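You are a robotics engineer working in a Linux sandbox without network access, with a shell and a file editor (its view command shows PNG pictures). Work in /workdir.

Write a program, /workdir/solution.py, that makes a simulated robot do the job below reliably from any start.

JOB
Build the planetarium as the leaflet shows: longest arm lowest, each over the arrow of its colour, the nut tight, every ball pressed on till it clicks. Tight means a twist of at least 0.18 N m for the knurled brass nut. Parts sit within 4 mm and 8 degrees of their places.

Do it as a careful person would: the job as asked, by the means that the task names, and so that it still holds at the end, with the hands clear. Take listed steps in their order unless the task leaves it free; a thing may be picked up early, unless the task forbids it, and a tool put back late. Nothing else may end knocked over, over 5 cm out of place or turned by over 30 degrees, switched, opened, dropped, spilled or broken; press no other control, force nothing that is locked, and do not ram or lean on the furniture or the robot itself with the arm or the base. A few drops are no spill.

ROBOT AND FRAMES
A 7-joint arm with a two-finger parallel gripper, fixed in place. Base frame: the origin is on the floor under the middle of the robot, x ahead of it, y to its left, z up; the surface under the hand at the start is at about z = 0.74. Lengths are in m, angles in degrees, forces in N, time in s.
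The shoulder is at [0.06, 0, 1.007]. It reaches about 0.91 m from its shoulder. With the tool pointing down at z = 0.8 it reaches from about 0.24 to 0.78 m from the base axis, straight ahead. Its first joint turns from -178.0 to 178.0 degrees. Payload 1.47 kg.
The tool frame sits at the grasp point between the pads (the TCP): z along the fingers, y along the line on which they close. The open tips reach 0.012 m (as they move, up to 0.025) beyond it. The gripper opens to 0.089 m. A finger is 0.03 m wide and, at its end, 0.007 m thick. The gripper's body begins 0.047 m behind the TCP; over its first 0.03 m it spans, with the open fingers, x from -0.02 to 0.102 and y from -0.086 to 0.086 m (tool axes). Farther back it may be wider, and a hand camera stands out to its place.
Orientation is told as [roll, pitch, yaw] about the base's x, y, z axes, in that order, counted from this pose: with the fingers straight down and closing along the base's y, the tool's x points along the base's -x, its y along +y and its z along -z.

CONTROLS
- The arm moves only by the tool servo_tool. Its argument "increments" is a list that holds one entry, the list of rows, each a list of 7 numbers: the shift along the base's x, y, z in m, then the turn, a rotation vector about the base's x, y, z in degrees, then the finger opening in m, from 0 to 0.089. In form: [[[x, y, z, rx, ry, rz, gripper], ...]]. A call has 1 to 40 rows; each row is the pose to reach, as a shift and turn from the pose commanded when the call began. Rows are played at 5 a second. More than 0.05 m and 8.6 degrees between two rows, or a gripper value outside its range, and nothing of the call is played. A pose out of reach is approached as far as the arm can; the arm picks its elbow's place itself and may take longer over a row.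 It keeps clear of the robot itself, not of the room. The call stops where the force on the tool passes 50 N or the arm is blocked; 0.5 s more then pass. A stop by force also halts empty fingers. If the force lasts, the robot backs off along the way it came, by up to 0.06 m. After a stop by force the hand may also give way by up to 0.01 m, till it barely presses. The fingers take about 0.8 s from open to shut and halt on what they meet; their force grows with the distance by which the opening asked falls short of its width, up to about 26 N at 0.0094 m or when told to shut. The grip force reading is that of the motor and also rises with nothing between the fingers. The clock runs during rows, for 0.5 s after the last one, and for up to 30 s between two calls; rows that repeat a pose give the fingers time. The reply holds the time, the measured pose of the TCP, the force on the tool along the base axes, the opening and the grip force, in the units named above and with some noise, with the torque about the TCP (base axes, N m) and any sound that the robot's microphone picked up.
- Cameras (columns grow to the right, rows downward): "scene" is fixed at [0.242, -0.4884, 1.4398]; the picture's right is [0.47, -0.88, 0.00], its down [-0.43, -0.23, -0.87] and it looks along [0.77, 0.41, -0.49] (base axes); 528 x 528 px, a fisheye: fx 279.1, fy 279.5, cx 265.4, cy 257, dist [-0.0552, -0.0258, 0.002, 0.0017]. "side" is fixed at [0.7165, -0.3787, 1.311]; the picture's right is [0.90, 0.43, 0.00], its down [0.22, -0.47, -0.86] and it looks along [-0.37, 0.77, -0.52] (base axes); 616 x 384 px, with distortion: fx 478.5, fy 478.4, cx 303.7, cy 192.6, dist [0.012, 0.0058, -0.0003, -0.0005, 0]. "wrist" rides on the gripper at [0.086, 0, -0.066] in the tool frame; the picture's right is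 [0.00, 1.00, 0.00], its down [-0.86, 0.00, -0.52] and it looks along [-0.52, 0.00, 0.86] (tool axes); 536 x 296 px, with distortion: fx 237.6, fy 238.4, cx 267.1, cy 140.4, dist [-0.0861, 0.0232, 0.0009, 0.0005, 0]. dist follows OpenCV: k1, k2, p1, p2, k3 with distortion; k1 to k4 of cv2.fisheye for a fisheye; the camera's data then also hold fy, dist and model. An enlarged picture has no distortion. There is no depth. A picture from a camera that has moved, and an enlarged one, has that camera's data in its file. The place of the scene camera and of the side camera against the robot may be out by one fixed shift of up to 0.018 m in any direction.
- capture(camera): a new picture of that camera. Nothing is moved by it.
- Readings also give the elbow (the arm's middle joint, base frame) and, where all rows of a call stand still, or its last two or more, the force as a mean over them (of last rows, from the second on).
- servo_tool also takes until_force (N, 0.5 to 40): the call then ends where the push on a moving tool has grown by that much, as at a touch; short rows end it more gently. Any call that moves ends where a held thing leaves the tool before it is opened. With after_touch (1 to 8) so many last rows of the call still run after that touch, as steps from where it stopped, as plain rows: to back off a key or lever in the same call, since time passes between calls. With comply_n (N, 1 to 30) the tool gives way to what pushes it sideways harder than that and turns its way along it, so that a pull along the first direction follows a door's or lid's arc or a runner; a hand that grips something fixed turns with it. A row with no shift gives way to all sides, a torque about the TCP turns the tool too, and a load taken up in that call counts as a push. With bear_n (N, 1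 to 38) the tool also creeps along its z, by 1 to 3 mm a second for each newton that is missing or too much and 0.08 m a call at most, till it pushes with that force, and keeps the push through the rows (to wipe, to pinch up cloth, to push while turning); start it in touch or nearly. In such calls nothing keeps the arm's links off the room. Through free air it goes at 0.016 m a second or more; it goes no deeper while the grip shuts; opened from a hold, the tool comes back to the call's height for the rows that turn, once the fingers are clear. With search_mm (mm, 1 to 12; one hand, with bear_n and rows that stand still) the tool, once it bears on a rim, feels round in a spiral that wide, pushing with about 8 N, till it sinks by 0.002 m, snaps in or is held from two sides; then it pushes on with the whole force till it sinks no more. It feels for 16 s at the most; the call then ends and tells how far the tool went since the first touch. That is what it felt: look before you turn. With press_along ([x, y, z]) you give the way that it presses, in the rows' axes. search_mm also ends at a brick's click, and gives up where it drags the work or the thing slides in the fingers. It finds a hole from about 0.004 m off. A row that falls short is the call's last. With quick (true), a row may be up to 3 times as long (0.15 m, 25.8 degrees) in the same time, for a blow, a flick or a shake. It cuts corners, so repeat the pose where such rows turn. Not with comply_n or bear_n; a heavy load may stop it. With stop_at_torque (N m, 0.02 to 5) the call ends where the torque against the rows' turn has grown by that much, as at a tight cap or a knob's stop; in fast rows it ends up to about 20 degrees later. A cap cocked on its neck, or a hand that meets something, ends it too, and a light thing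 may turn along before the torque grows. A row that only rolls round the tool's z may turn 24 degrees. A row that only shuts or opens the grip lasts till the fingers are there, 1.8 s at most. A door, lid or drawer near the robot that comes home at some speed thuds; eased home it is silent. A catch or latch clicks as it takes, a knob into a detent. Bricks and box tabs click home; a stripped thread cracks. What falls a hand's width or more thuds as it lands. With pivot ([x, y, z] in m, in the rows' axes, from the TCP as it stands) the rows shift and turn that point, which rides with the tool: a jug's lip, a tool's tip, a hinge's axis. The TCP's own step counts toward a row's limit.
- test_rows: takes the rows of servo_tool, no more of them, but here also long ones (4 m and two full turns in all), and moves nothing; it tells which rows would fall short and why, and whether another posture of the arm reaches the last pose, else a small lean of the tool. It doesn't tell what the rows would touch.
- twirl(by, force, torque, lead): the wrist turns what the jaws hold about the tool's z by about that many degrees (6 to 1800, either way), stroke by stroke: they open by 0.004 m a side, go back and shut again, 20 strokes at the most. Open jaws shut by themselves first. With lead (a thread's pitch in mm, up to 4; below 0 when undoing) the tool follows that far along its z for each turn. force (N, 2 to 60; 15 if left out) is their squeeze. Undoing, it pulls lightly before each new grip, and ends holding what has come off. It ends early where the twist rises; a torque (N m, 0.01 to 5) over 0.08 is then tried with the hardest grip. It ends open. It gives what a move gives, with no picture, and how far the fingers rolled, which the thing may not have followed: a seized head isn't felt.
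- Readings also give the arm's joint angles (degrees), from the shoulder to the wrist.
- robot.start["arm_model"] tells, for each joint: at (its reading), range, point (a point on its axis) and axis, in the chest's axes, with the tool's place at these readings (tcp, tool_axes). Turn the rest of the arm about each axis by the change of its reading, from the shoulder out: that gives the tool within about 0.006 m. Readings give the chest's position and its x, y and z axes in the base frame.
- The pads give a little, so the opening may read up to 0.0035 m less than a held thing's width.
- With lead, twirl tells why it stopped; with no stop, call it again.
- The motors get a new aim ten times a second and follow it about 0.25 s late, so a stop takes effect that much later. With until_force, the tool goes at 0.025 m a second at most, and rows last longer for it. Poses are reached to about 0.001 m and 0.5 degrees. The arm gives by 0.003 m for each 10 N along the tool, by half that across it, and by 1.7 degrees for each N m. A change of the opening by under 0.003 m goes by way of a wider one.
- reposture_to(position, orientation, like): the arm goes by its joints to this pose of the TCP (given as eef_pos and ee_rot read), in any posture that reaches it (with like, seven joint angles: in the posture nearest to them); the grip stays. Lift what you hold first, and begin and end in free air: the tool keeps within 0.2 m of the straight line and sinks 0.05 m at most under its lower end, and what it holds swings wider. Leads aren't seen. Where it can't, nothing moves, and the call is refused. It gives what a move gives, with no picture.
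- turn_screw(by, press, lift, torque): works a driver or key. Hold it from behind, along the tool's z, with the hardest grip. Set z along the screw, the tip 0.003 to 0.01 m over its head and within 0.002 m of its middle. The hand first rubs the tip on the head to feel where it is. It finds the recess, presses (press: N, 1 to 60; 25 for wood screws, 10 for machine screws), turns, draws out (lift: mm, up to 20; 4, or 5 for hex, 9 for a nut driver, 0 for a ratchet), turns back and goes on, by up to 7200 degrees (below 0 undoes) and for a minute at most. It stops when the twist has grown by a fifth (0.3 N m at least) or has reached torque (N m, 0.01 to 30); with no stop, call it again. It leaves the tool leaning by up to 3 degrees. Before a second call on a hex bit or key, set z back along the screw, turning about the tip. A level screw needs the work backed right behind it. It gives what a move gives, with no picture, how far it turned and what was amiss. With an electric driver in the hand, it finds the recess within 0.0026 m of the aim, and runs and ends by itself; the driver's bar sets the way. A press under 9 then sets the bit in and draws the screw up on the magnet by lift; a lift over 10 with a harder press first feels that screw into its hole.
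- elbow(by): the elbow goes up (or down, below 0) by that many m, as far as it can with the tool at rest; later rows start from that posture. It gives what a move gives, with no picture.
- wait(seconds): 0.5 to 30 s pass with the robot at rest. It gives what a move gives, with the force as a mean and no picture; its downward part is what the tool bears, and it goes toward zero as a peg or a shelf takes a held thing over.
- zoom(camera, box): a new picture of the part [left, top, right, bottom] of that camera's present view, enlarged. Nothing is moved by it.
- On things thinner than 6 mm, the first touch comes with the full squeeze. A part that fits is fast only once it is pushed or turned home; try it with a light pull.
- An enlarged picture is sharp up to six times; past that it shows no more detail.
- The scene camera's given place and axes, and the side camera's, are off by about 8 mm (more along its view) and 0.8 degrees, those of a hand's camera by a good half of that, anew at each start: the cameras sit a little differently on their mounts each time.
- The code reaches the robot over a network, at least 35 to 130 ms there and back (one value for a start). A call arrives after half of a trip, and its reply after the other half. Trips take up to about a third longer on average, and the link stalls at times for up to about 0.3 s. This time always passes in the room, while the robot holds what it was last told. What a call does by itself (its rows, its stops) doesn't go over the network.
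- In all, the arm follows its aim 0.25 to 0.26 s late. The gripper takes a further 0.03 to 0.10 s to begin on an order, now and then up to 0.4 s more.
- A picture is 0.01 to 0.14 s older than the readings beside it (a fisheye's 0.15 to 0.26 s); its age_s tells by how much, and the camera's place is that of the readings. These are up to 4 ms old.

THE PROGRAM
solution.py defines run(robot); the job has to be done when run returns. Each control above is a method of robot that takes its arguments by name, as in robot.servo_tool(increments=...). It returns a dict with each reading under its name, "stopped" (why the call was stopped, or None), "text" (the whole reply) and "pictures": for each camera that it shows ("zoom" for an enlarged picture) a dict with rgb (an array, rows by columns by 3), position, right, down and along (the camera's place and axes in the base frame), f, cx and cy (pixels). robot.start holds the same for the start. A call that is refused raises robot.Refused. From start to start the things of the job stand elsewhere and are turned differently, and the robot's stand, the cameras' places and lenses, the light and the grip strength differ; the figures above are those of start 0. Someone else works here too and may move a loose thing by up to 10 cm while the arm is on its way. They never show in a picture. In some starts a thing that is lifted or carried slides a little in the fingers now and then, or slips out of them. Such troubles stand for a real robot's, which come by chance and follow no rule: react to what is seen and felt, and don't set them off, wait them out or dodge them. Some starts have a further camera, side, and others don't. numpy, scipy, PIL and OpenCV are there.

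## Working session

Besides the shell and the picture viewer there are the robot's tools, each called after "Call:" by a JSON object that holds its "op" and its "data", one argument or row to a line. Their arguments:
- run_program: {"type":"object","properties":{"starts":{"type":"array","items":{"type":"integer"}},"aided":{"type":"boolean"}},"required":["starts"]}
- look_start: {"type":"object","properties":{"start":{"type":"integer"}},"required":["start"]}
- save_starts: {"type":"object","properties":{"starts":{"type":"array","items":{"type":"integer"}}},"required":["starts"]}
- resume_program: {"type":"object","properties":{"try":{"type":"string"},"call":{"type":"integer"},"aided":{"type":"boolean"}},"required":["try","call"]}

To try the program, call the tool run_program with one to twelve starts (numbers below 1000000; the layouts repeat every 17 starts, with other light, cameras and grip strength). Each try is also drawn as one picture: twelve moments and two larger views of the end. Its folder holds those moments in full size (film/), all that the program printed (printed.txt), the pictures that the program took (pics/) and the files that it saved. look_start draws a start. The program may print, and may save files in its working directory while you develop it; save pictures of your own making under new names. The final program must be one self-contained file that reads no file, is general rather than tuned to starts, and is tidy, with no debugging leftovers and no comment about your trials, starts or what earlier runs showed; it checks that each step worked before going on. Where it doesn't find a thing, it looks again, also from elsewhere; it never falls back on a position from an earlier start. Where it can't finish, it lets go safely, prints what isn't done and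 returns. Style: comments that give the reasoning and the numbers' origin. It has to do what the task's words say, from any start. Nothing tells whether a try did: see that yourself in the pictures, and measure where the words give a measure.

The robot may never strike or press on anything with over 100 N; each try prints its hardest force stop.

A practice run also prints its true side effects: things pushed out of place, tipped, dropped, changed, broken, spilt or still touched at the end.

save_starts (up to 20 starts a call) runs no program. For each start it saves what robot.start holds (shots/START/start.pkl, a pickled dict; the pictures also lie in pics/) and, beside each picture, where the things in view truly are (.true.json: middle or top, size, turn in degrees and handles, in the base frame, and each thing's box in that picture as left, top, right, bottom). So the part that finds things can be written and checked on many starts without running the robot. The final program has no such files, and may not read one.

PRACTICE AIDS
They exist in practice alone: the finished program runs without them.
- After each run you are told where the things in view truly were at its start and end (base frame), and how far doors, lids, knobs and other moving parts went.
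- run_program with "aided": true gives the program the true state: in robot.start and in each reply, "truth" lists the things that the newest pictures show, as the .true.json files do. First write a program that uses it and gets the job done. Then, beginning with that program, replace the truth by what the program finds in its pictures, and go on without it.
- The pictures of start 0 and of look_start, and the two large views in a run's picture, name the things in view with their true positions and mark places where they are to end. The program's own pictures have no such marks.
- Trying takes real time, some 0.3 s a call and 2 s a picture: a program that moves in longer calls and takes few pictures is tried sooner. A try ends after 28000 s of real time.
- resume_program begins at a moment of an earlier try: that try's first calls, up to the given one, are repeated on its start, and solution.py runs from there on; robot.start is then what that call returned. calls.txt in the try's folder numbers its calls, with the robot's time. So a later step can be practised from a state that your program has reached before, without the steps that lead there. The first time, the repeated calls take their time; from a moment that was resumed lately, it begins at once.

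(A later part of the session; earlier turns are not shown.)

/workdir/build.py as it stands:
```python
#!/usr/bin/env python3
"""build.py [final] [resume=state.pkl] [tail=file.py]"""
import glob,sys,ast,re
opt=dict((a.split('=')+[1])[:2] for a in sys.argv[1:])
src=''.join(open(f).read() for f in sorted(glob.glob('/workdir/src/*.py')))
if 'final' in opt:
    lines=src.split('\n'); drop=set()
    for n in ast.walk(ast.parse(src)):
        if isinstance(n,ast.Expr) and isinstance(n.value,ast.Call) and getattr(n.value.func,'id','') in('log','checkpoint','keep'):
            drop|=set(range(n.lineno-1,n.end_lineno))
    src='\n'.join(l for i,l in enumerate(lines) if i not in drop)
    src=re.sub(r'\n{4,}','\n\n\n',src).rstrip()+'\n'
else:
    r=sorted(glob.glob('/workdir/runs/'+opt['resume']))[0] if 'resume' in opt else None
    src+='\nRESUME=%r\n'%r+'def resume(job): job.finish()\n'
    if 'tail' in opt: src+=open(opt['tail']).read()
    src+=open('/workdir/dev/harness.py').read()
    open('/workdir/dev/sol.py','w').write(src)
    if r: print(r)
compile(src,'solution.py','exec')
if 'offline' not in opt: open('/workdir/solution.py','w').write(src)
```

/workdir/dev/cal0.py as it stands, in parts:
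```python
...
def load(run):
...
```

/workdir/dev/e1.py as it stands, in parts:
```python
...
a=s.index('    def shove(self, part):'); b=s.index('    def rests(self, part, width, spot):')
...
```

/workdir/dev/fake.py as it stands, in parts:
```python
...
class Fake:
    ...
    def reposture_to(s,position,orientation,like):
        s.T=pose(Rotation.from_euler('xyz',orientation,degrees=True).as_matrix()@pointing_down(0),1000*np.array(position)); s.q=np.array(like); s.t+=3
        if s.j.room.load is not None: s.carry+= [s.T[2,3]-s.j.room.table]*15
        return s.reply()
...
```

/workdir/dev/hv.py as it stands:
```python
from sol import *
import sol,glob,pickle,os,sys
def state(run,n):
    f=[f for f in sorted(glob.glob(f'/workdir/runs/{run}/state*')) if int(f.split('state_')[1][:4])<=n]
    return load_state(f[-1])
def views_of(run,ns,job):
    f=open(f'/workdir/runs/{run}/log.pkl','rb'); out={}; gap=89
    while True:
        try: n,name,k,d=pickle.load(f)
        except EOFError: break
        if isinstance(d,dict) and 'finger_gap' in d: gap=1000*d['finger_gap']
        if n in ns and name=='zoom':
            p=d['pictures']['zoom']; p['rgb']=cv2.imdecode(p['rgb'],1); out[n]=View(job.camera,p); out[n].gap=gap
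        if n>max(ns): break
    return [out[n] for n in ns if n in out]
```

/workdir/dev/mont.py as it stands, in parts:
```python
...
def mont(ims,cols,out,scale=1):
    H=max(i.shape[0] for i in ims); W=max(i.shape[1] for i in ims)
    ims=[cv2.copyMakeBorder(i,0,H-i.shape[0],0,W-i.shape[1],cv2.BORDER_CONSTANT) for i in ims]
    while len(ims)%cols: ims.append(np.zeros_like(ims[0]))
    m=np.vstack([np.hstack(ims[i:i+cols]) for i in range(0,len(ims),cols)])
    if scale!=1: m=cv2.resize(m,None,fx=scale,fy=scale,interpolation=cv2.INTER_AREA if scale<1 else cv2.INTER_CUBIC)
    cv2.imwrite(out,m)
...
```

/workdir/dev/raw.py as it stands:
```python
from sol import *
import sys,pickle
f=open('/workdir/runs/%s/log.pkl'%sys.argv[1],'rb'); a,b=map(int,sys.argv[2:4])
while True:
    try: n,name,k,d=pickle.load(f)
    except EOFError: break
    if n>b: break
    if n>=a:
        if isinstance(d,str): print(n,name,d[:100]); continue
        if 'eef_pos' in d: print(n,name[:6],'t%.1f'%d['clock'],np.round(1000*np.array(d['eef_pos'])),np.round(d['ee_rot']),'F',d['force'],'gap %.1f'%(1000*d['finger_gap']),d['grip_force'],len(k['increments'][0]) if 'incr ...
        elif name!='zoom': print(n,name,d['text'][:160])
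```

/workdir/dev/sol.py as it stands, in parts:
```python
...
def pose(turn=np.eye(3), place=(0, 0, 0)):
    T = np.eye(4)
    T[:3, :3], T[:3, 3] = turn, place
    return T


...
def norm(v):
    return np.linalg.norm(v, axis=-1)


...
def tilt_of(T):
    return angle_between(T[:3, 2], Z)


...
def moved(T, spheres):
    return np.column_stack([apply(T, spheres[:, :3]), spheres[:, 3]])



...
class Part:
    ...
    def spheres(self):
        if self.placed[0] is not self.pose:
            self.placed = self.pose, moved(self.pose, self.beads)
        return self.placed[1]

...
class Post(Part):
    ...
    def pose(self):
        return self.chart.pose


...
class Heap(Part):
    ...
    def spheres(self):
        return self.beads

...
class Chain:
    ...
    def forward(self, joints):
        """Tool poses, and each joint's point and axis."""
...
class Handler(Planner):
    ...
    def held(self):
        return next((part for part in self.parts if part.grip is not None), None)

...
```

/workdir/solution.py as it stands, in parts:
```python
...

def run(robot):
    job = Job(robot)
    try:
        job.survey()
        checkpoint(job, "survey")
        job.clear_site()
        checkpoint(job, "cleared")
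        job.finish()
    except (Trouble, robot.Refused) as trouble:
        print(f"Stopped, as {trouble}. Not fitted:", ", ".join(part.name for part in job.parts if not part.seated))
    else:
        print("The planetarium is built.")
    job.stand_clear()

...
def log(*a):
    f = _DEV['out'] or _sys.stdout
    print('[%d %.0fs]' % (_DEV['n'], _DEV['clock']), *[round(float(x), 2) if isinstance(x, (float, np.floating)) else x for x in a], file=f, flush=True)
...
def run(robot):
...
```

View /workdir/v/a.png

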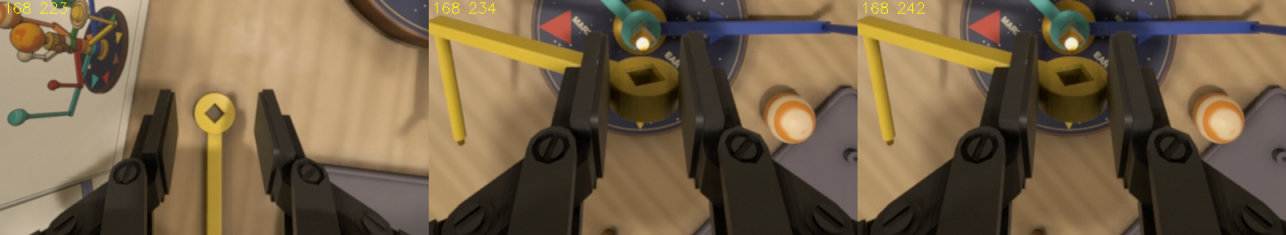

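```bash
cd /workdir; cat src/55_look.py
```

```text
class Lookout(Scene):
    """Close looks at single things."""

    def others(self, part):
        return [thing for thing in self.room.things.values()
                if thing is not part and (thing.pose is not None or thing.grip is not None)]

    def loose(self):
        return [part for part in self.parts if not part.seated and part.grip is None]

    def neighbours(self, part, spheres):
        """The other loose parts with their distances from the spheres, the nearest first."""
        gaps = {other: (norm(spheres[:, None, :3] - other.spheres()[:, :3]) - spheres[:, 3:] - other.spheres()[:, 3]).min()
                for other in self.loose() if other is not part and other.pose is not None}
        return sorted(gaps.items(), key=lambda item: item[1])

    def picture(self, part, margin=8):
        """An enlarged picture of a part, wherever it is."""
        T = part.pose if part.grip is None else self.hand.pose @ part.grip
        standing = isinstance(part, Arm) and part.grip is None and tilt_of(T) < 20
        points = part.beads[part.beads[:, 2] < 20] if standing else part.beads
        if part.grip is not None and isinstance(part, Arm):
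            points = points[norm(apply(part.grip, points[:, :3])) < 60]
        return self.camera.frame(apply(T, points[:, :3]), margin + points[:, 3].max())

    def hidden(self, tools, targets, size, skip):
        """For each tool pose, how much of a target of that size is hidden: 0 if none, 1 at its middle."""
        spheres = self.room.spheres(skip)
        spheres = spheres[spheres[:, 2] + spheres[:, 3] > min(targets[0][2] + 5, 1000)]
        free = []
        for T, target in zip(tools, targets):
            sight = apply(T, self.camera.mount[:3, 3]) - target
            along = np.clip((spheres[:, :3] - target) @ sight / (sight @ sight), 0.1, 1)
            free.append((norm(spheres[:, :3] - target - along[:, None] * sight) - spheres[:, 3]).min())
        return np.maximum(0, 1 - np.array(free) / size)

    def vantage(self, target, size, views, skip=()):
        """Go to the best of the views (cost, distance, yaw, lean, up) of a thing of that size.
        The more of it is hidden, the worse the view. The yaw taken, or None."""
        hand, room = self.hand, self.room
        poses = np.array([self.camera.viewpoint(target, *view[1:]) for view in views])
        joints, ok = hand.chain.solve(poses)
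        costs = np.array([view[0] for view in views]) + hand.chain.strain(joints) / 2
        costs += np.abs(joints - hand.joints).max(1) / 100
        costs += 5 * self.hidden(poses, [target] * len(poses), size, skip)
        tries = 0
        for i in np.argsort(costs):
            if ok[i] and room.clearance(poses[i], OPEN, load=room.load)[0] >= 25 and room.arm_clearance(joints[i])[0] >= 15:
                if room.travel(poses[i], OPEN):
                    return views[i][2]
                tries += 1
                if tries == 4:
                    break
        return None

    def look_down_on(self, place, size, skip=(), distance=330):
        """From 330 mm, a picture holds all that lies within a shove (100 mm) of the place."""
        views = [(abs(lean - 12) / 20 + extra / 60, distance + extra, yaw, lean, up) for yaw in np.arange(0, 360, 20)
                 for lean, up in ((12, 10), (24, 6), (-4, 10), (-20, 10)) for extra in (0, 60)]
        if self.vantage(place, size, views, skip) is None:
            return None
        return self.camera.frame(place + circle(125), 0)

    def look_aslant(self, part, distance=210):
        """Go to a close view of a part, from another side than the present one."""
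        now = bearing(-self.hand.pose[:3, 0])
        views = [(max(0, 100 - abs(wrap(yaw - now))) / 15 + extra / 80 + abs(lean + 8) / 30, distance + extra, yaw, lean, 0)
                 for yaw in np.arange(0, 360, 20) for lean in (-8, 10, -22) for extra in (0, 70, 140)]
        self.vantage(part.spheres()[:, :3].mean(0), part.top[0], views, [part.name, "post"])

    def confirm(self, part, views, reach=0., least=0.5):
        """Refine the pose of a loose part that is within reach of it; False if its edges are not there."""
        guesses = [snap(part, part.pose, views[-1], reach), part.pose] if reach else [part.pose]
        sigma = 3, 3, 2 if isinstance(part, (Ball, Ring)) else 0.7, 0.2, 0.2, 2 * isinstance(part, Arm) + 0.01
        T, share = max((fit(part, T, views, sigma, 2.5, self.others(part)) for T in guesses), key=lambda found: found[1])
        least += 0.15 * isinstance(part, Nut)       # its rough outline fits the more easily by chance
        log("confirm", part.name, share, T[:3, 3], T[:3, 3] - part.pose[:3, 3], rotvec(T[:3, :3] @ part.pose[:3, :3].T))
        if share > least:
            part.pose, part.merit = T, 1.
        return share > least

    def still_there(self, part, views):
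        """Refine a part's pose with one more picture. The earlier views would outvote
        that one if the part has been moved since, so it must also agree by itself."""
        latest = self.picture(part)
        return (self.confirm(part, views + [latest], 4)
                and fit(part, part.pose, [latest], (0.7, 0.7, 0.7, 0.2, 0.2, 0.5), 2, self.others(part))[1] > 0.5)

    def stands(self, part, views):
        """Whether the part stands upright near its place. Sheen can blot out a third of its edges,
        but a toppled part may fit that well from one side, so a poor fit gets a second view."""
        if self.confirm(part, views, 6, 0.65):
            return True
        if not self.confirm(part, views, 6):
            return False
        self.look_aslant(part, 260)
        views.append(self.picture(part, 14))
        return self.confirm(part, views, least=0.55)

    def review(self, view):
        """Check the loose parts that should show in a view. Seek in it those that don't, and the doubtful ones."""
        if view.inside(view.pixels(self.chart.pose[:3, 3])):
            self.measure_chart(view)
        gone = [part for part in self.loose() if part.pose is None or part.merit < 0.45 or (
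            view.inside(view.pixels(part.pose[:3, 3]), 20)
            and fit(part, part.pose, [view], (3, 3, 2, 0.2, 0.2, 2), 3, self.others(part))[1] < 0.35)]
        log("review", [part.name for part in gone])
        if gone:
            self.locate(gone, self.merge([view]), (0.45,))

    def rummage(self, part, views):
        """(merit, pose) for the ways in which a part may lie in the views, in any attitude, the best first."""
        others, found = self.others(part), []
        part.oriented = False
        guesses = Tint(part, views, [thing for thing in others if thing.merit > 0.4], self.room).guesses(10)
        for score, T in guesses:
            if score > max(0.05, 0.7 * guesses[0][0]) and not (norm(part.ruled_out[:, :3] - T[:3, 3]) < 5).any():
                seen = [view for view in views if view.inside(view.pixels(apply(T, part.beads[:, :3]))).mean() > 0.5]
                T, share = fit(part, T, seen[-3:], (2, 2, 2, 4, 4, 4), 2.5, others)
                log("   guess", part.name, T[:3, 3], tilt_of(T), "score", score, "share", share)
                # An arm's outline, seen from several sides, is proof enough where its tint is dull.
                found.append((share * max(score / 0.35, 0.75 * (isinstance(part, Arm) and 1 < len(seen) == len(views))), T))
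        return sorted(found, key=lambda entry: -entry[0])

    def by_edges(self, nut, T, views):
        """The nut's shadow has its hue too, so its edges alone must tell how it lies near a pose."""
        middle, guesses = apply(T, HUB / 2 * Z), [T]
        for R in [np.eye(3)] + [rot(yaw * Z) @ R for R in nut.attitudes()[1:] for yaw in range(0, 360, 20)]:
            guesses.append(pose(R, (*(middle - HUB / 2 * R[:, 2])[:2], self.room.ground(middle) + nut.height(R))))
        return max((fit(nut, T, views, (2, 2, 2, 4, 4, 4), 2.5, self.others(nut)) for T in guesses), key=lambda found: found[1])[0]

    def untangle(self, part, view):
        """Find a part that may lie anyhow in a view, and measure it from two more sides. The views, or None."""
        views = [view]
        while True:
            merit, T = (self.rummage(part, views) + [(0, None)])[0]
            log("untangle", part.name, len(views), merit)
            if merit < 0.2 + 0.07 * len(views):
                return None
            if isinstance(part, Nut) and len(views) > 1:
                T = self.by_edges(part, T, views)
            # A ball's stub is sought later, and a nut that is nearly upright is quite so.
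            level = isinstance(part, Ball) or isinstance(part, Nut) and tilt_of(T) < 10
            part.pose = pose(place=T[:3, 3]) if level else T
            if len(views) == 3:
                part.merit = 1.
                return views
            self.look_aslant(part, 260)
            views.append(self.camera.frame(part.spheres()[:, :3], 25 + part.top[0] / 2))

    def inspect(self, part):
        """Close views of a part that is at or near its supposed place, or None."""
        last, ball = part.spheres()[:, :3].mean(0), isinstance(part, Ball)
        view = self.look_down_on(last, part.top[0], [part.name])
        if view is None:
            return None
        self.review(view)
        # A part that has fallen is first taken to lie anyhow, any other to stand upright.
        upright, middle, fallen = part.pose, part.spheres()[:, :3].mean(0), part.tumbled and not ball
        for anyhow in (fallen, not fallen):
            if anyhow:
                views = self.untangle(part, view)
            else:
                part.pose = upright
                if fallen or norm(middle - last) > 40:
                    self.look_down_on(middle, part.top[0], [part.name])
                views = [self.picture(part, 14)]
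            if views and (self.orient(part, views) if ball else anyhow or self.stands(part, views)):
                return views
        return None

    def seek(self, part, views, least):
        """Give a lost part its likeliest place in the views of a sweep, and leads."""
        self.locate([part], self.merge(views), (least,))
        if part.pose is None or part.merit < 0.6:
            for merit, T in self.rummage(part, views)[:1]:
                if merit > least + 0.1:
                    part.leads = [part.pose] * (part.pose is not None) + list(part.leads)
                    part.pose, part.merit, part.tumbled = T, 0., True

    def find(self, part):
        """Close views of a loose part, wherever it has got to. If it is not where it was,
        it is sought near by, then at its leads, then all over the table from two heights."""
        sweeps = [(None, {})] * (part.pose is not None) + [(self.whole_table(), {})] + [
            (self.whole_table() + 7, dict(out=out, height=330)) for out in (400, 680)]
        while True:
            if part.pose is not None:
                last = part.pose[:3, 3]
                views = self.inspect(part)
                if views:
                    part.ruled_out, part.tumbled = Part.ruled_out, False
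                    for other, gap in self.neighbours(part, part.spheres()):
                        if gap < -5 and other.merit < 1:        # it was mistaken for this one
                            other.pose = None
                    return views
                part.ruled_out = np.vstack([part.ruled_out, with_radius(part.pose[:3, 3], 5)])
                part.pose = None
            if part.leads and len(sweeps) < 4:
                part.pose, part.merit = part.leads.pop(0), 0.
            elif sweeps:
                azimuths, where = sweeps.pop(0)
                views = self.sweep(self.azimuth(last) + np.array([-14, 0, 14]) if azimuths is None else azimuths, **where)
                if views:
                    self.seek(part, views, 0.4 if azimuths is None else 0.2)
            else:
                part.ruled_out = Part.ruled_out
                raise Impasse("it was not found")

    def stub(self, ball, views, ways, doubt=0.):
        """The likeliest of the ways for the stub to point, and the evidence for it, less its doubt."""
        T = ball.pose if ball.grip is None else views[0].tool @ ball.grip
        evidence = sum(stub_evidence(ball, view, apply(inverse(view.eye), T[:3, 3]), ways @ view.eye[:3, :3],
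                                     self.others(ball)) for view in views) - doubt
        return ways[evidence.argmax()], evidence.max()

    def orient(self, ball, views):
        """Find a ball's centre and its stub, from slanting views that are added to views.
        A ball on its stub stands higher than one that has tipped over, whose stub shows
        from some side; a faint sign of it is followed up from there. False if there is no such ball."""
        for ball.oriented in (True, False):
            if self.confirm(ball, views, 8):
                break
        else:
            return False
        ball.oriented, yaws, guess = False, [], None
        while not ball.oriented and len(yaws) < 6:
            sides = np.arange(0, 360, 15)
            dull = sum(np.maximum(0, (110 if guess is None else 50) - np.abs(wrap(sides - yaw))) for yaw in yaws) / 15
            dull += 0 * sides if guess is None else np.abs(wrap(sides - bearing(-guess))) / 30
            options = [(cost + extra / 80 + abs(lean + 14) / 40, 190 + extra, yaw, lean, up) for yaw, cost in zip(sides, dull)
                       for lean, up in ((-14, -10), (-30, 6), (-4, -10)) for extra in (0, 70, 150)]
            yaws.append(self.vantage(ball.pose[:3, 3], ball.top[0] + 5, options, [ball.name]))
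            if yaws[-1] is None:
                break
            views.append(self.picture(ball, 6))
            ball.pose, share = fit(ball, ball.pose, views, (3, 3, 3, 0.01, 0.01, 0.01), 3, self.others(ball))
            centre = ball.pose[:3, 3]
            spare = centre[2] - self.room.ground(centre) - ball.depth
            if share < (0.6 if spare > 12 else 0.3):        # one that seems to float takes more proof
                return False
            way, evidence = self.stub(ball, views, directions(np.degrees(0.6 / ball.depth)))
            log("orient", ball.name, share, "spare", spare, "tilt", angle_between(way, -Z), bearing(way), "evidence", evidence)
            if spare > -1.3 and (evidence < 14 or angle_between(way, -Z) < 15):
                way, ball.oriented = -Z, True
            elif len(yaws) > 1:
                agreed = guess is not None and angle_between(way, guess) < 10
                ball.oriented = evidence > (16 - 2 * len(yaws) if agreed else 14)
            ball.pose, guess = pose(swing(-Z, way), centre), way if evidence > 5 else None
        if not ball.oriented:
            raise Trouble("it was not seen which way its stub points")
        return True

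    def chart_picture(self):
        return self.camera.frame(apply(self.chart.pose, circle(80, CHART)), 5)

    def measure_chart(self, view=None):
        """Measure the base from where the hand is; False if it is not seen at or near its place."""
        chart, view = self.chart, view or self.chart_picture()
        for reach in (0, 14):
            T = snap(chart, chart.pose, view, reach) if reach else chart.pose
            T, share = fit(chart, T, [view], (4, 4, 0.1, 0.01, 0.01, 3), 4, self.others(chart))
            log("chart", share, T[:3, 3], T[:3, 3] - chart.pose[:3, 3], rotvec(T[:3, :3] @ chart.pose[:3, :3].T))
            if share > 0.7:
                self.move_model(T)
                return True
        return False

    def watch_model(self):
        """Measure the base from above, and seek it if someone has moved it."""
        for attempt in range(3):
            if attempt:
                self.find_chart(attempt - 1)
            model = [name for name, thing in self.room.things.items() if thing.seated or thing is self.post]
            self.look_down_on(apply(self.chart.pose, CHART * Z), 60, model, 360)
            if self.measure_chart():
                return
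        raise Trouble("the base could not be measured")

    def measure_model(self, part):
        """Measure where the seat for a part is now; False if it is not seen. The base slides
        easily, and the square hole's play lets an arm point up to 2 degrees off its arrow."""
        wide = self.chart_picture()
        seen = self.measure_chart(wide)
        if isinstance(part, Ball):
            carrier = self.carrier(part)
            # The close view tells where the pin is across the line of sight; the beam tells how far off it is.
            close = self.camera.frame(apply(carrier.pose, carrier.pins[part.colour] - 8 * Z), 20)
            sigma = (0.3, 0.3, 0.5, 0.3, 0.3, np.degrees(1.3 / carrier.length) if isinstance(carrier, Arm) else 0.01)
            T, share = fit(carrier, carrier.pose, [wide, close], sigma, 5, self.others(carrier), carrier.pose[:3, :3])
            log("arm", carrier.name, share, (inverse(carrier.pose) @ T)[:3, 3], rotvec(carrier.pose[:3, :3].T @ T[:3, :3]), "pin", apply(T, carrier.pins[part.colour]) - apply(carrier.pose, carrier.pins[part.colour]))
            if share > 0.6:
                carrier.pose, seen = T, True
        return seen

    def carrier(self, ball):
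        return self.nut if ball.colour == "sun" else self.arms["green" if ball.colour == "moon" else ball.colour]

    def measure_grip(self, part):
        """Measure how the part sits in the fingers; False if it is not seen there. One picture
        tells little of the distance, so this relies on the part sliding only downward."""
        view, grip = self.picture(part), part.grip
        down = -view.tool[2, :3]
        axes = np.column_stack([unit(np.cross(Y, down)), Y, down])
        sigma = (0.2, 0.5, 2, 0.5, 0.7, 1.5 * isinstance(part, Arm) + 0.01)
        best = 0
        # An arm may have turned as it slid. A ball may have pivoted, so it is also tried without its stub.
        for turn, part.oriented, slid in product(either_way(5, 10) if isinstance(part, Arm) else [0],
                                                 (True, False)[:1 + isinstance(part, Ball)], (0, 4, -3, 8)):
            if best < (0.6 if turn else 0.85):
                G, share = fit_in_hand(part, nudged(grip, np.array([0, 0, slid, 0, 0, turn]), axes), view, sigma, 3, axes)
                if share > best + (0.15 if part.oriented else 0.25):
                    part.grip, best = G, share
        if isinstance(part, Ball):
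            before = -(view.tool @ part.grip)[:3, 2]
            ways = directions(np.degrees(0.25 / part.depth), before, 30)
            way, evidence = self.stub(part, [view], ways, angle_between(ways, before) / 2)
            log("stub in hand", angle_between(way, before), evidence)
            if evidence > 6:
                part.grip[:3, :3] = swing(-part.grip[:3, 2], way @ view.tool[:3, :3]) @ part.grip[:3, :3]
            part.oriented = True
        G = part.grip
        log("grip", part.name, best, G[:3, 3], (G[:3, 3] - grip[:3, 3]) @ axes, rotvec(G[:3, :3] @ grip[:3, :3].T), self.hand.gap)
        # A hub in the fingers' shade shows few edges.
        seen = best > (0.37 if isinstance(part, Arm) else 0.45)
        self.hold(part, G if seen else grip)
        return seen

    def hold(self, part, grip):
        part.pose, part.grip = None, grip
        self.room.load = moved(grip, part.beads)

    def unhold(self, part):
        part.pose, part.grip = self.hand.pose @ part.grip, None
        self.room.load = None
```

```bash
cd /workdir/dev; python3 raw.py 032_start168 230 233 | cut -c1-420; grep -n "chart" ../runs/032_start168/out.txt | sed -n 8,22p | cut -c1-120; ls ../runs/032_start168 | grep state | head -12; cat > t32.py <<'E'
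from hv import *
sol.log=lambda *a:None
job=state('032_start168',232)
print(job.held().name, job.hand.joints, job.hand.pose[:3,3])
qa=job.hand.joints; qb=np.array([-4,-15.8,-1.2,139.4,39.1,41.1,-77.4])
P=job.hand.chain.forward(np.linspace(qa,qb,21))[0]
p=job.held()
for T in P:
    L=moved(T@p.grip,p.beads)
    d={n:(norm(L[:,None,:3]-t.spheres()[:,:3])-L[:,3:]-t.spheres()[:,3]).min() for n,t in job.room.things.items() if t.pose is not None and len(t.spheres())}
    n=min(d,key=d.get)
    print(T[:3,3].round(), 'tilt',round(tilt_of(T@p.grip)), n, round(d[n]), L[:,2].min().round())
E
python3 t32.py
```

```text
230 servo_ t309.5 [681. 196. 771.] [ 0. 33. 97.] F [-0.1, -0.2, -0.6] gap 27.9 28.1 3  
231 servo_ t312.6 [680. 195. 813.] [ 0. 33. 97.] F [0.4, -0.5, 0.0] gap 27.9 27.6 12  
232 repost t318.7 [515.  26. 980.] [   0.   33. -134.] F [-1.0, 0.0, 0.6] gap 27.6 26.9   
233 servo_ t320.6 [515.  26. 933.] [   0.   33. -134.] F [-0.4, 0.5, 0.7] gap 27.6 27.6 7  
180:[208 274s] chart 1.0 [526.09  37.78 740.14] [ 0.12 -0.2   0.01] [-0.   -0.   -0.05]
183:[214 286s] chart 1.0 [526.45  37.96 740.15] [0.36 0.18 0.01] [-0.   -0.    0.08]
320:[325 493s] chart 1.0 [526.03  37.64 740.15] [-0.42 -0.33 -0.  ] [ 0.    0.   -0.04]
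324:[330 503s] chart 1.0 [525.9   37.54 740.15] [-0.13 -0.09  0.  ] [ 0.   -0.    0.03]
336:[347 533s] chart 1.0 [526.1   37.92 740.16] [0.21 0.37 0.  ] [-0.    0.    0.01]
340:[356 546s] chart 0.99 [526.13  37.63 740.15] [ 0.02 -0.28 -0.  ] [-0.    0.   -0.02]
353:[374 576s] chart 1.0 [525.87  37.79 740.16] [-0.26  0.16  0.  ] [ 0.   -0.   -0.01]
357:[380 586s] chart 0.99 [525.94  37.97 740.16] [0.07 0.18 0.  ] [-0. -0. -0.]
369:[397 612s] chart 1.0 [526.17  37.79 740.16] [ 0.23 -0.18  0.  ] [ 0.   -0.   -0.01]
373:[408 626s] chart 1.0 [526.08  37.75 740.16] [-0.09 -0.04  0.  ] [ 0.   -0.    0.01]
385:[425 652s] chart 0.98 [526.19  37.53 740.17] [ 0.11 -0.22  0.01] [-0.    0.    0.03]
389:[432 662s] chart 0.98 [526.24  37.69 740.18] [0.06 0.16 0.01] [-0.    0.   -0.01]
425:[463 713s] chart 0.97 [526.01  37.71 740.19] [-0.23  0.02  0.01] [ 0.    0.   -0.04]
429:[468 721s] chart 0.98 [526.08  37.47 740.19] [ 0.07 -0.23  0.  ] [0. 0. 0.]
441:[485 743s] chart 0.99 [526.15  37.7  740.19] [0.06 0.23 0.01] [-0.    0.    0.06]
state_0076_views.pkl
state_0080_survey.pkl
state_0159_cleared.pkl
state_0174_held_blue_arm.pkl
state_0189_blue_arm.pkl
state_0204_held_teal_arm.pkl
state_0215_teal_arm.pkl
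state_0231_held_yellow_arm.pkl
state_0235_trouble_yellow_arm.pkl
state_0239_trouble_yellow_arm.pkl
state_0243_trouble_yellow_arm.pkl
state_0248_trouble_yellow_arm.pkl
yellow arm [ 29.2  56.9  -2.5  59.5 -29.3  78.2 120.4] [680.5 195.3 812.9]
[681. 194. 812.] tilt 0 leaflet 61 785.0
[676. 186. 821.] tilt 6 leaflet 70 795.0
[670. 179. 830.] tilt 12 orange arm 78 804.0
[664. 171. 840.] tilt 18 orange arm 85 813.0
[658. 164. 850.] tilt 22 teal arm 97 823.0
[651. 157. 860.] tilt 26 teal arm 78 833.0
[644. 149. 871.] tilt 29 teal arm 58 844.0
[636. 142. 881.] tilt 32 teal arm 44 854.0
[629. 135. 892.] tilt 33 teal arm 40 865.0
[621. 128. 903.] tilt 34 teal arm 45 875.0
[612. 120. 913.] tilt 34 teal arm 55 886.0
[604. 112. 923.] tilt 33 teal arm 66 896.0
[595. 104. 933.] tilt 32 teal arm 76 906.0
[586.  96. 942.] tilt 30 post 72 914.0
[577.  87. 950.] tilt 27 post 68 923.0
[568.  78. 957.] tilt 23 post 65 930.0
[558.  68. 964.] tilt 19 post 63 937.0
[548.  58. 970.] tilt 15 post 63 943.0
[537.  47. 974.] tilt 10 post 64 948.0
[526.  37. 978.] tilt 5 post 66 951.0
[515.  25. 980.] tilt 0 post 69 953.0
```

```bash
cd /workdir; grep -c "not seen in the hand" runs/02[2-9]*/out.txt runs/032*/out.txt | grep -v ":0"; cat runs/02[4-9]*/out.txt runs/032*/out.txt | grep TROUBLE | sed 's/.*TROUBLE //' | sed -E 's/^(blue|teal|yellow|orange|red|green|white|brown) //' | sort | uniq -c | sort -rn | head -40; cd dev; python3 raw.py 032_start168 245 249 | cut -c1-200
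```

```text
runs/022_start49/out.txt:2
runs/022_start81/out.txt:1
runs/023_start100/out.txt:3
runs/023_start102/out.txt:2
runs/023_start107/out.txt:3
runs/023_start111/out.txt:6
runs/026_start134/out.txt:3
runs/028_start151/out.txt:3
runs/029_start151/out.txt:3
runs/032_start168/out.txt:3
     19 planet it is no longer there
     15 arm there is no room for the fingers round it
     13 nut there is no room for the fingers round it
     12 arm no grip was found that could seat it
     12 arm it is not seen in the hand
     11 arm the hand did not get there
     10 arm it is no longer there
      7 sun the fingers met something on the way down
      7 moon there is no room for the fingers round it
      7 moon the fingers met something on the way down
      6 sun there is no room for the fingers round it
      6 moon it did not click
      6 arm it stuck on the post
      5 arm it was not found
      4 planet it did not click
      3 nut it did not come up
      3 arm it did not come up
      2 planet the hand did not get there
      2 planet it was not seen which way its stub points
      2 planet it did not come up
      2 nut the hand did not get there
      1 sun it is no longer there
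      1 planet the fingers met something on the way down
      1 planet it can't be seated in this grip
      1 nut it is no longer there
      1 moon the hand did not get there
      1 moon it is no longer there
      1 arm the fingers did not close on it
      1 arm it slipped out of the fingers
245 servo_ t341.9 [515.  25. 979.] [   0.   33. -134.] F [1.0, 0.5, 0.0] gap 27.6 26.6 3  
246 repost t347.0 [650. 170. 860.] [ 0. 33. 90.] F [-1.1, -0.5, 0.4] gap 27.1 27.2   
247 servo_ t348.7 [651. 170. 800.] [ 0. 33. 90.] F [0.1, -0.8, 0.0] gap 16.4 0.2 6 stopped in row 6: the held thing left the tool; th 
248 wait t350.3 [651. 170. 800.] [ 0. 33. 90.] F [-0.5, 0.0, -0.7] gap 16.4 0.0   
249 test_rows every row is in reach
```

```bash
cd /workdir; for r in 026_start134 029_start151 023_start100 023_start107 023_start111; do grep -B7 -m1 "not seen in the hand" runs/$r/out.txt | grep "plan\|grip\|TROUBLE\|repost" | cut -c1-150; done; sed -n '/^def fit_in_hand/,/^def /p' src/40_camera.py; sed -n '/^def fit(/,/^def /p' src/40_camera.py;  sed -n '/    def frame/,/^class /p' src/40_camera.py
```

```text
[255 434s]   reposture [ -3.9 -15.5  -1.5 138.9  38.9  41.8 -77.6] 1.6
[257 436s] grip yellow arm 0.18 [-14.22   0.11  28.62] [0.03 0.08 0.92] [ 0.01 -0.03 -0.03] 27.6
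[257 436s] TROUBLE yellow arm it is not seen in the hand
[315 480s]   reposture [ 28.4  53.8  -0.6  57.2 -30.   83.2 118.4] 0.71
[326 501s]   reposture [ -2.3 -15.5  -2.8 139.1  39.   41.1 -77.5] 2.84
[328 503s] grip yellow arm 0.16 [-17.48   0.07  30.42] [0.02 0.05 3.81] [-0.04  0.    0.04] 27.7
[328 503s] TROUBLE yellow arm it is not seen in the hand
[249 424s]   reposture [ -3.9 -15.8  -1.2 139.5  39.1  40.9 -76.8] 1.51
[251 426s] grip yellow arm 0.17 [-13.63  -0.19  27.29] [-0.02 -0.23 -0.26] [-0.03  0.04 -0.04] 27.4
[251 426s] TROUBLE yellow arm it is not seen in the hand
[313 576s]   reposture [ 54.7   8.6   0.5 107.7 -32.7  76.7 118.8] 0.52
[315 578s] grip white arm 0.41 [-14.5   -0.16  29.91] [ 0.07 -0.18  1.71] [-0.65  0.04  1.05] 27.5
[315 578s] TROUBLE white arm it is not seen in the hand
[85 119s]   reposture [ 33.3   5.3   1.5 138.8   0.1  35.9 124.6] 1.63
[94 133s] grip blue arm 0.45 [46.66 -0.06 23.93] [-0.13 -0.02 -1.64] [-0.01  0.25  0.06] 10.0
[94 133s] TROUBLE blue arm it is not seen in the hand
def fit_in_hand(part, grip, view, sigma, slack, axes):
    """Refine the pose of the held part in the tool frame."""
    seen = inverse(view.source.mount)
    x, share = match_edges(part, [view], lambda x, view: seen @ nudged(grip, x, axes), sigma, slack)
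    return nudged(grip, x, axes), share


def directions(spacing, about=Z, within=180):
def fit(part, T, views, sigma, slack, others=(), axes=np.eye(3)):
    """Refine the pose of a part that stands still while the views are taken."""
    seen = {view: inverse(view.eye) for view in views}
    x, share = match_edges(part, views, lambda x, view: seen[view] @ nudged(T, x, axes), sigma, slack, others)
    return nudged(T, x, axes), share


def fit_in_hand(part, grip, view, sigma, slack, axes):
    def frame(self, points, margin):
        """An enlarged picture that holds the points, with a margin in mm round them."""
        points = np.atleast_2d(points)
        pixels = self.raw_pixels(points, self.hand.pose)
        distance = norm(points - apply(self.hand.pose, self.mount[:3, 3])).min()
        low, high = pixels.min(0), pixels.max(0)
        # Enlarging more than six times shows nothing more.
        half = self.size / 2 * np.clip(((high - low + 2 * margin * self.lens["f"] / distance) / self.size).max(), 1 / 6, 1)
        middle = np.clip((low + high) / 2, half, self.size - half)
        return self.take(np.concatenate([middle - half, middle + half]).round())

    def viewpoint(self, target, distance, yaw, lean, up=10, right=0):
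        """The tool pose that has the target so many degrees off the picture's middle."""
        R = pointing_down(yaw, lean)
        ray = self.mount[:3, :3] @ unit(np.array([np.tan(np.radians(right)), -np.tan(np.radians(up)), 1]))
        return pose(R, target - R @ (self.mount[:3, 3] + distance * ray))
```

```bash
cd /workdir; sed -n '/def reposture/,/def /p' src/20_robot.py; python3 - <<'E'
import pickle
f=open('/workdir/runs/032_start168/log.pkl','rb')
while True:
    n,name,k,d=pickle.load(f)
    if n==232: print(k); print(d.get('text')); break
open('/workdir/solution.py','w').write('def run(robot):\n    r=robot.reposture_to(**%r)\n    print(r["text"])\n'%({a:[float(x) for x in b] for a,b in k.items()},))
E
cat solution.py
```

```text
    def reposture(self, goal, joints):
        """Go by the joints. A wide swing is made in parts, as the robot allows 0.2 m off the chord."""
        count = int(np.abs(joints - self.joints)[0] / 70) + 1
        postures = np.linspace(self.joints, joints, count + 1)[1:]
        for T, like in zip([*self.chain.forward(postures)[0][:-1], goal], postures):
            angles = Rotation.from_matrix(T[:3, :3] @ pointing_down(0)).as_euler("xyz", degrees=True)
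            try:
                self.note(self.robot.reposture_to(position=(T[:3, 3] / 1000).tolist(),
                                                  orientation=angles.tolist(), like=like.tolist()))
            except self.robot.Refused:
                return False
            log("  reposture", self.joints, np.abs(like - self.joints).max())
            self.aim = self.pose.copy() if self.stopped else T.copy()
            if self.stopped:
                return False
        return True

    def grip(self, opening):
{'position': [0.5148358573056576, 0.026137765012516148, 0.9801270261890427], 'orientation': [0.0840209888445647, 32.9477712378415, -134.14806655558354], 'like': [-5.264156394021772, -15.657914385018325, -0.0007006867055115196, 139.21632669585136, 39.63482554544999, 41.467741905435176, -77.92807807181292]}
clock: 318.7
eef_pos: [0.5147, 0.0258, 0.98]
ee_rot: [0.2, 32.9, -134.3]
force: [-1.0, 0.0, 0.6]
ft_torque: [-0.02, -0.01, -0.02]
finger_gap: 0.0276
grip_force: 26.9
joint angles: [-4.0, -15.8, -1.2, 139.4, 39.1, 41.1, -77.4]
elbow: [0.0346, 0.0017, 1.3023]
chest position: [0.0001, -0.0002, 1.007]
chest axes: [[1.0, 0.0, 0.0], [0.0, 1.0, 0.0], [0.0, 0.0, 1.0]]
def run(robot):
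    r=robot.reposture_to(**{'position': [0.5148358573056576, 0.026137765012516148, 0.9801270261890427], 'orientation': [0.0840209888445647, 32.9477712378415, -134.14806655558354], 'like': [-5.264156394021772, -15.657914385018325, -0.0007006867055115196, 139.21632669585136, 39.63482554544999, 41.467741905435176, -77.92807807181292]})
    print(r["text"])
```

Call:
{"op": "resume_program", "data": {
  "try": "032_start168",
  "call": 231
}}

```text
start 168: the program ran to its end; ended at 318 s after 1 calls; force stops 0; side effects: pl saturn arm is still touched; picture: runs/033_start168/film.png
truly, at the start (base frame, m): star chart base middle [0.526, 0.038, 0.809], turned -89.0 degrees; blue planet arm middle [0.361, 0.066, 0.793], turned -117.0 degrees; teal planet arm middle [0.413, 0.289, 0.793], turned 137.0 degrees; yellow planet arm middle [0.675, 0.246, 0.781], turned 97.0 degrees; flat planet ring middle [0.509, -0.305, 0.758], turned -90.0 degrees; orange planet arm middle [0.544, 0.175, 0.775], turned -170.0 degrees; red planet arm middle [0.695, 0.459, 0.769], turned -34.0 degrees; green planet arm middle [0.547, 0.431, 0.771], turned 177.0 degrees; white planet arm middle [0.36, 0.428, 0.763], turned -59.0 degrees; brown planet arm middle [0.405, 0.589, 0.751], turned 56.0 degrees; blue planet middle [0.465, -0.044, 0.751], turned -5.0 degrees; teal planet middle [0.319, -0.375, 0.754], turned -133.0 degrees; yellow planet middle [0.657, -0.036, 0.757], turned 89.0 degrees; orange planet middle [0.561, -0.098, 0.76], turned 98.0 degrees; red planet middle [0.348, -0.157, 0.754], turned 154.0 degrees; green planet middle [0.519, -0.406, 0.75], turned 13.0 degrees
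truly, at the end (base frame, m): star chart base middle [0.526, 0.038, 0.809], turned -89.0 degrees; blue planet arm middle [0.578, -0.012, 0.823], turned -44.0 degrees; teal planet arm middle [0.527, 0.101, 0.832], turned 91.0 degrees; yellow planet arm middle [0.467, 0.048, 0.917], turned 123.0 degrees; flat planet ring middle [0.509, -0.305, 0.758], turned -90.0 degrees; orange planet arm middle [0.523, 0.287, 0.781], turned 160.0 degrees; red planet arm middle [0.695, 0.459, 0.769], turned -34.0 degrees; green planet arm middle [0.547, 0.431, 0.771], turned 177.0 degrees; white planet arm middle [0.36, 0.428, 0.763], turned -59.0 degrees; brown planet arm middle [0.405, 0.589, 0.751], turned 56.0 degrees; blue planet middle [0.373, -0.487, 0.752], turned -55.0 degrees; teal planet middle [0.319, -0.375, 0.754], turned -133.0 degrees; yellow planet middle [0.67, -0.17, 0.757], turned 29.0 degrees; orange planet middle [0.561, -0.098, 0.76], turned 98.0 degrees; red planet middle [0.348, -0.157, 0.754], turned 154.0 degrees; green planet middle [0.519, -0.406, 0.75], turned 13.0 degrees
clock: 318.4
eef_pos: [0.5146, 0.0261, 0.98]
ee_rot: [0.1, 33.1, -134.1]
force: [0.8, 0.4, 0.0]
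ft_torque: [-0.01, -0.02, -0.01]
finger_gap: 0.0273
grip_force: 26.6
joint angles: [-2.5, -15.7, -2.6, 139.4, 38.9, 41.0, -77.5]
elbow: [0.0329, -0.0014, 1.3025]
chest position: [0.0001, -0.0002, 1.007]
chest axes: [[1.0, 0.0, 0.0], [0.0, 1.0, 0.0], [0.0, 0.0, 1.0]]
```

```bash
cd /workdir; python3 build.py; ls runs/033_start168/film; python3 -c "
import cv2,glob
for f in sorted(glob.glob('runs/033_start168/film/*'))[:2]: print(cv2.imread(f).shape if cv2.imread(f) is not None else f)"
```

```text
00_0s.png
01_18s.png
02_35s.png
03_60s.png
04_85s.png
05_107s.png
06_130s.png
07_157s.png
08_186s.png
09_233s.png
10_277s.png
11_318s.png
(400, 640, 3)
(400, 640, 3)
```

View /workdir/runs/033_start168/film.png

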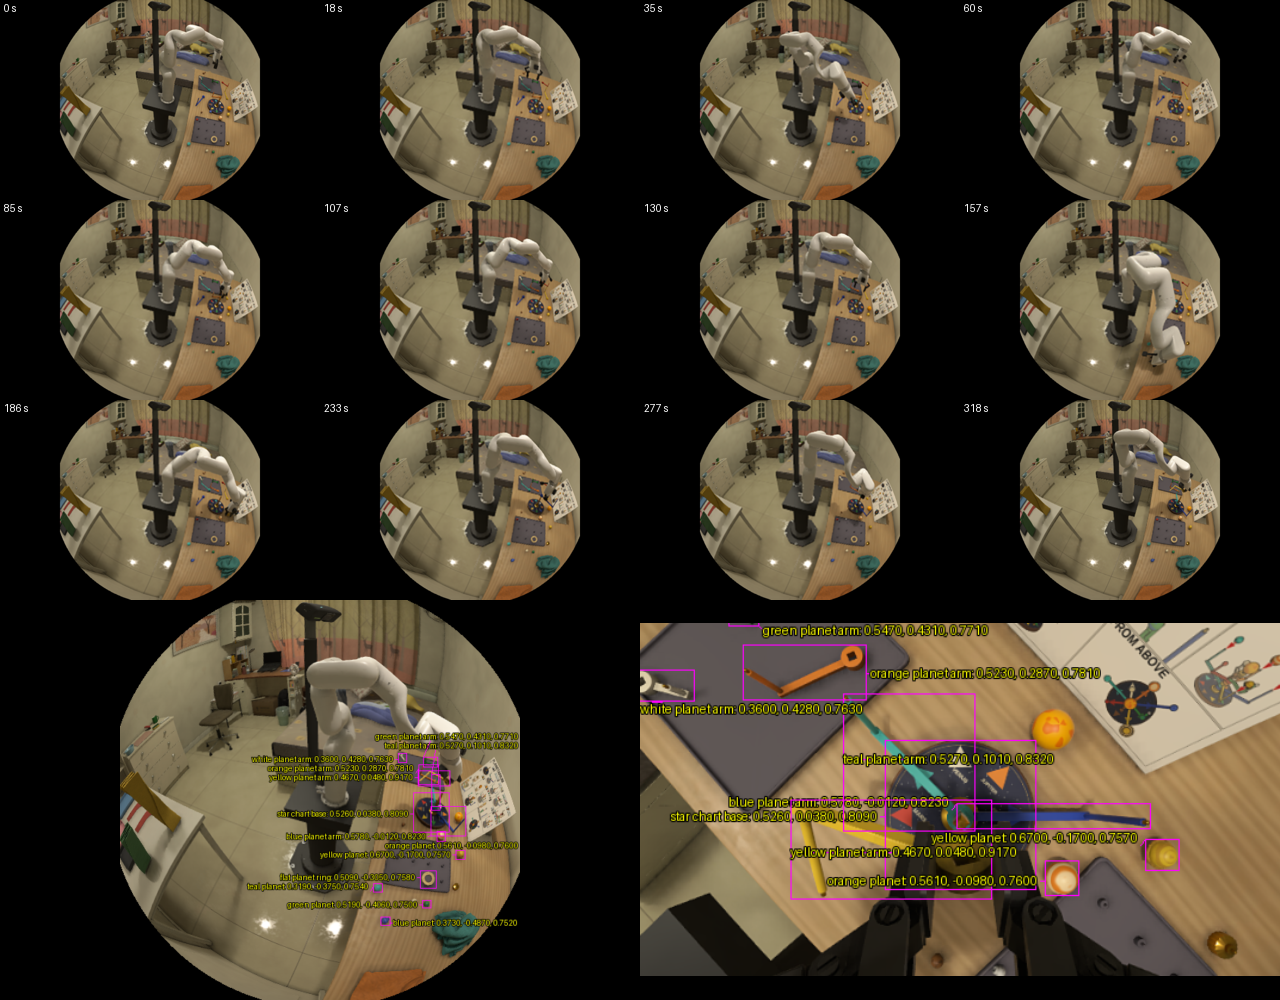

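```bash
cd /workdir; cp runs/033_start168/solution.py solution.py
```

```text
(no output)
```

Call:
{"op": "resume_program", "data": {
  "try": "032_start168",
  "call": 231
}}

```text
start 168: the program ran to its end; ended at 318 s after 1 calls; force stops 0; side effects: pl saturn arm is still touched; picture: runs/034_start168/film.png
truly, at the start (base frame, m): star chart base middle [0.526, 0.038, 0.809], turned -89.0 degrees; blue planet arm middle [0.361, 0.066, 0.793], turned -117.0 degrees; teal planet arm middle [0.413, 0.289, 0.793], turned 137.0 degrees; yellow planet arm middle [0.675, 0.246, 0.781], turned 97.0 degrees; flat planet ring middle [0.509, -0.305, 0.758], turned -90.0 degrees; orange planet arm middle [0.544, 0.175, 0.775], turned -170.0 degrees; red planet arm middle [0.695, 0.459, 0.769], turned -34.0 degrees; green planet arm middle [0.547, 0.431, 0.771], turned 177.0 degrees; white planet arm middle [0.36, 0.428, 0.763], turned -59.0 degrees; brown planet arm middle [0.405, 0.589, 0.751], turned 56.0 degrees; blue planet middle [0.465, -0.044, 0.751], turned -5.0 degrees; teal planet middle [0.319, -0.375, 0.754], turned -133.0 degrees; yellow planet middle [0.657, -0.036, 0.757], turned 89.0 degrees; orange planet middle [0.561, -0.098, 0.76], turned 98.0 degrees; red planet middle [0.348, -0.157, 0.754], turned 154.0 degrees; green planet middle [0.519, -0.406, 0.75], turned 13.0 degrees
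truly, at the end (base frame, m): star chart base middle [0.526, 0.038, 0.809], turned -89.0 degrees; blue planet arm middle [0.578, -0.012, 0.823], turned -44.0 degrees; teal planet arm middle [0.527, 0.101, 0.832], turned 91.0 degrees; yellow planet arm middle [0.467, 0.048, 0.917], turned 123.0 degrees; flat planet ring middle [0.509, -0.305, 0.758], turned -90.0 degrees; orange planet arm middle [0.523, 0.287, 0.781], turned 160.0 degrees; red planet arm middle [0.695, 0.459, 0.769], turned -34.0 degrees; green planet arm middle [0.547, 0.431, 0.771], turned 177.0 degrees; white planet arm middle [0.36, 0.428, 0.763], turned -59.0 degrees; brown planet arm middle [0.405, 0.589, 0.751], turned 56.0 degrees; blue planet middle [0.373, -0.487, 0.752], turned -55.0 degrees; teal planet middle [0.319, -0.375, 0.754], turned -133.0 degrees; yellow planet middle [0.67, -0.17, 0.757], turned 29.0 degrees; orange planet middle [0.561, -0.098, 0.76], turned 98.0 degrees; red planet middle [0.348, -0.157, 0.754], turned 154.0 degrees; green planet middle [0.519, -0.406, 0.75], turned 13.0 degrees
clock: 318.4
eef_pos: [0.5146, 0.0261, 0.98]
ee_rot: [0.1, 33.1, -134.1]
force: [0.8, 0.4, 0.0]
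ft_torque: [-0.01, -0.02, -0.01]
finger_gap: 0.0273
grip_force: 26.6
joint angles: [-2.5, -15.7, -2.6, 139.4, 38.9, 41.0, -77.5]
elbow: [0.0329, -0.0014, 1.3025]
chest position: [0.0001, -0.0002, 1.007]
chest axes: [[1.0, 0.0, 0.0], [0.0, 1.0, 0.0], [0.0, 0.0, 1.0]]
```

```bash
cd /workdir; python3 build.py; ls runs/034_start168/film; cd dev; python3 -c "
import cv2,glob
from mont import mont
ims=[cv2.resize(cv2.imread(f)[40:260,280:520,::-1],None,fx=1.7,fy=1.7,interpolation=cv2.INTER_CUBIC) for f in sorted(glob.glob('../runs/034_start168/film/*'))]
mont(ims,4,'/workdir/v/a.png',1)"
```

```text
00_309s.png
01_309s.png
02_309s.png
03_309s.png
04_309s.png
05_309s.png
06_318s.png
07_318s.png
08_318s.png
09_318s.png
10_318s.png
11_318s.png
```

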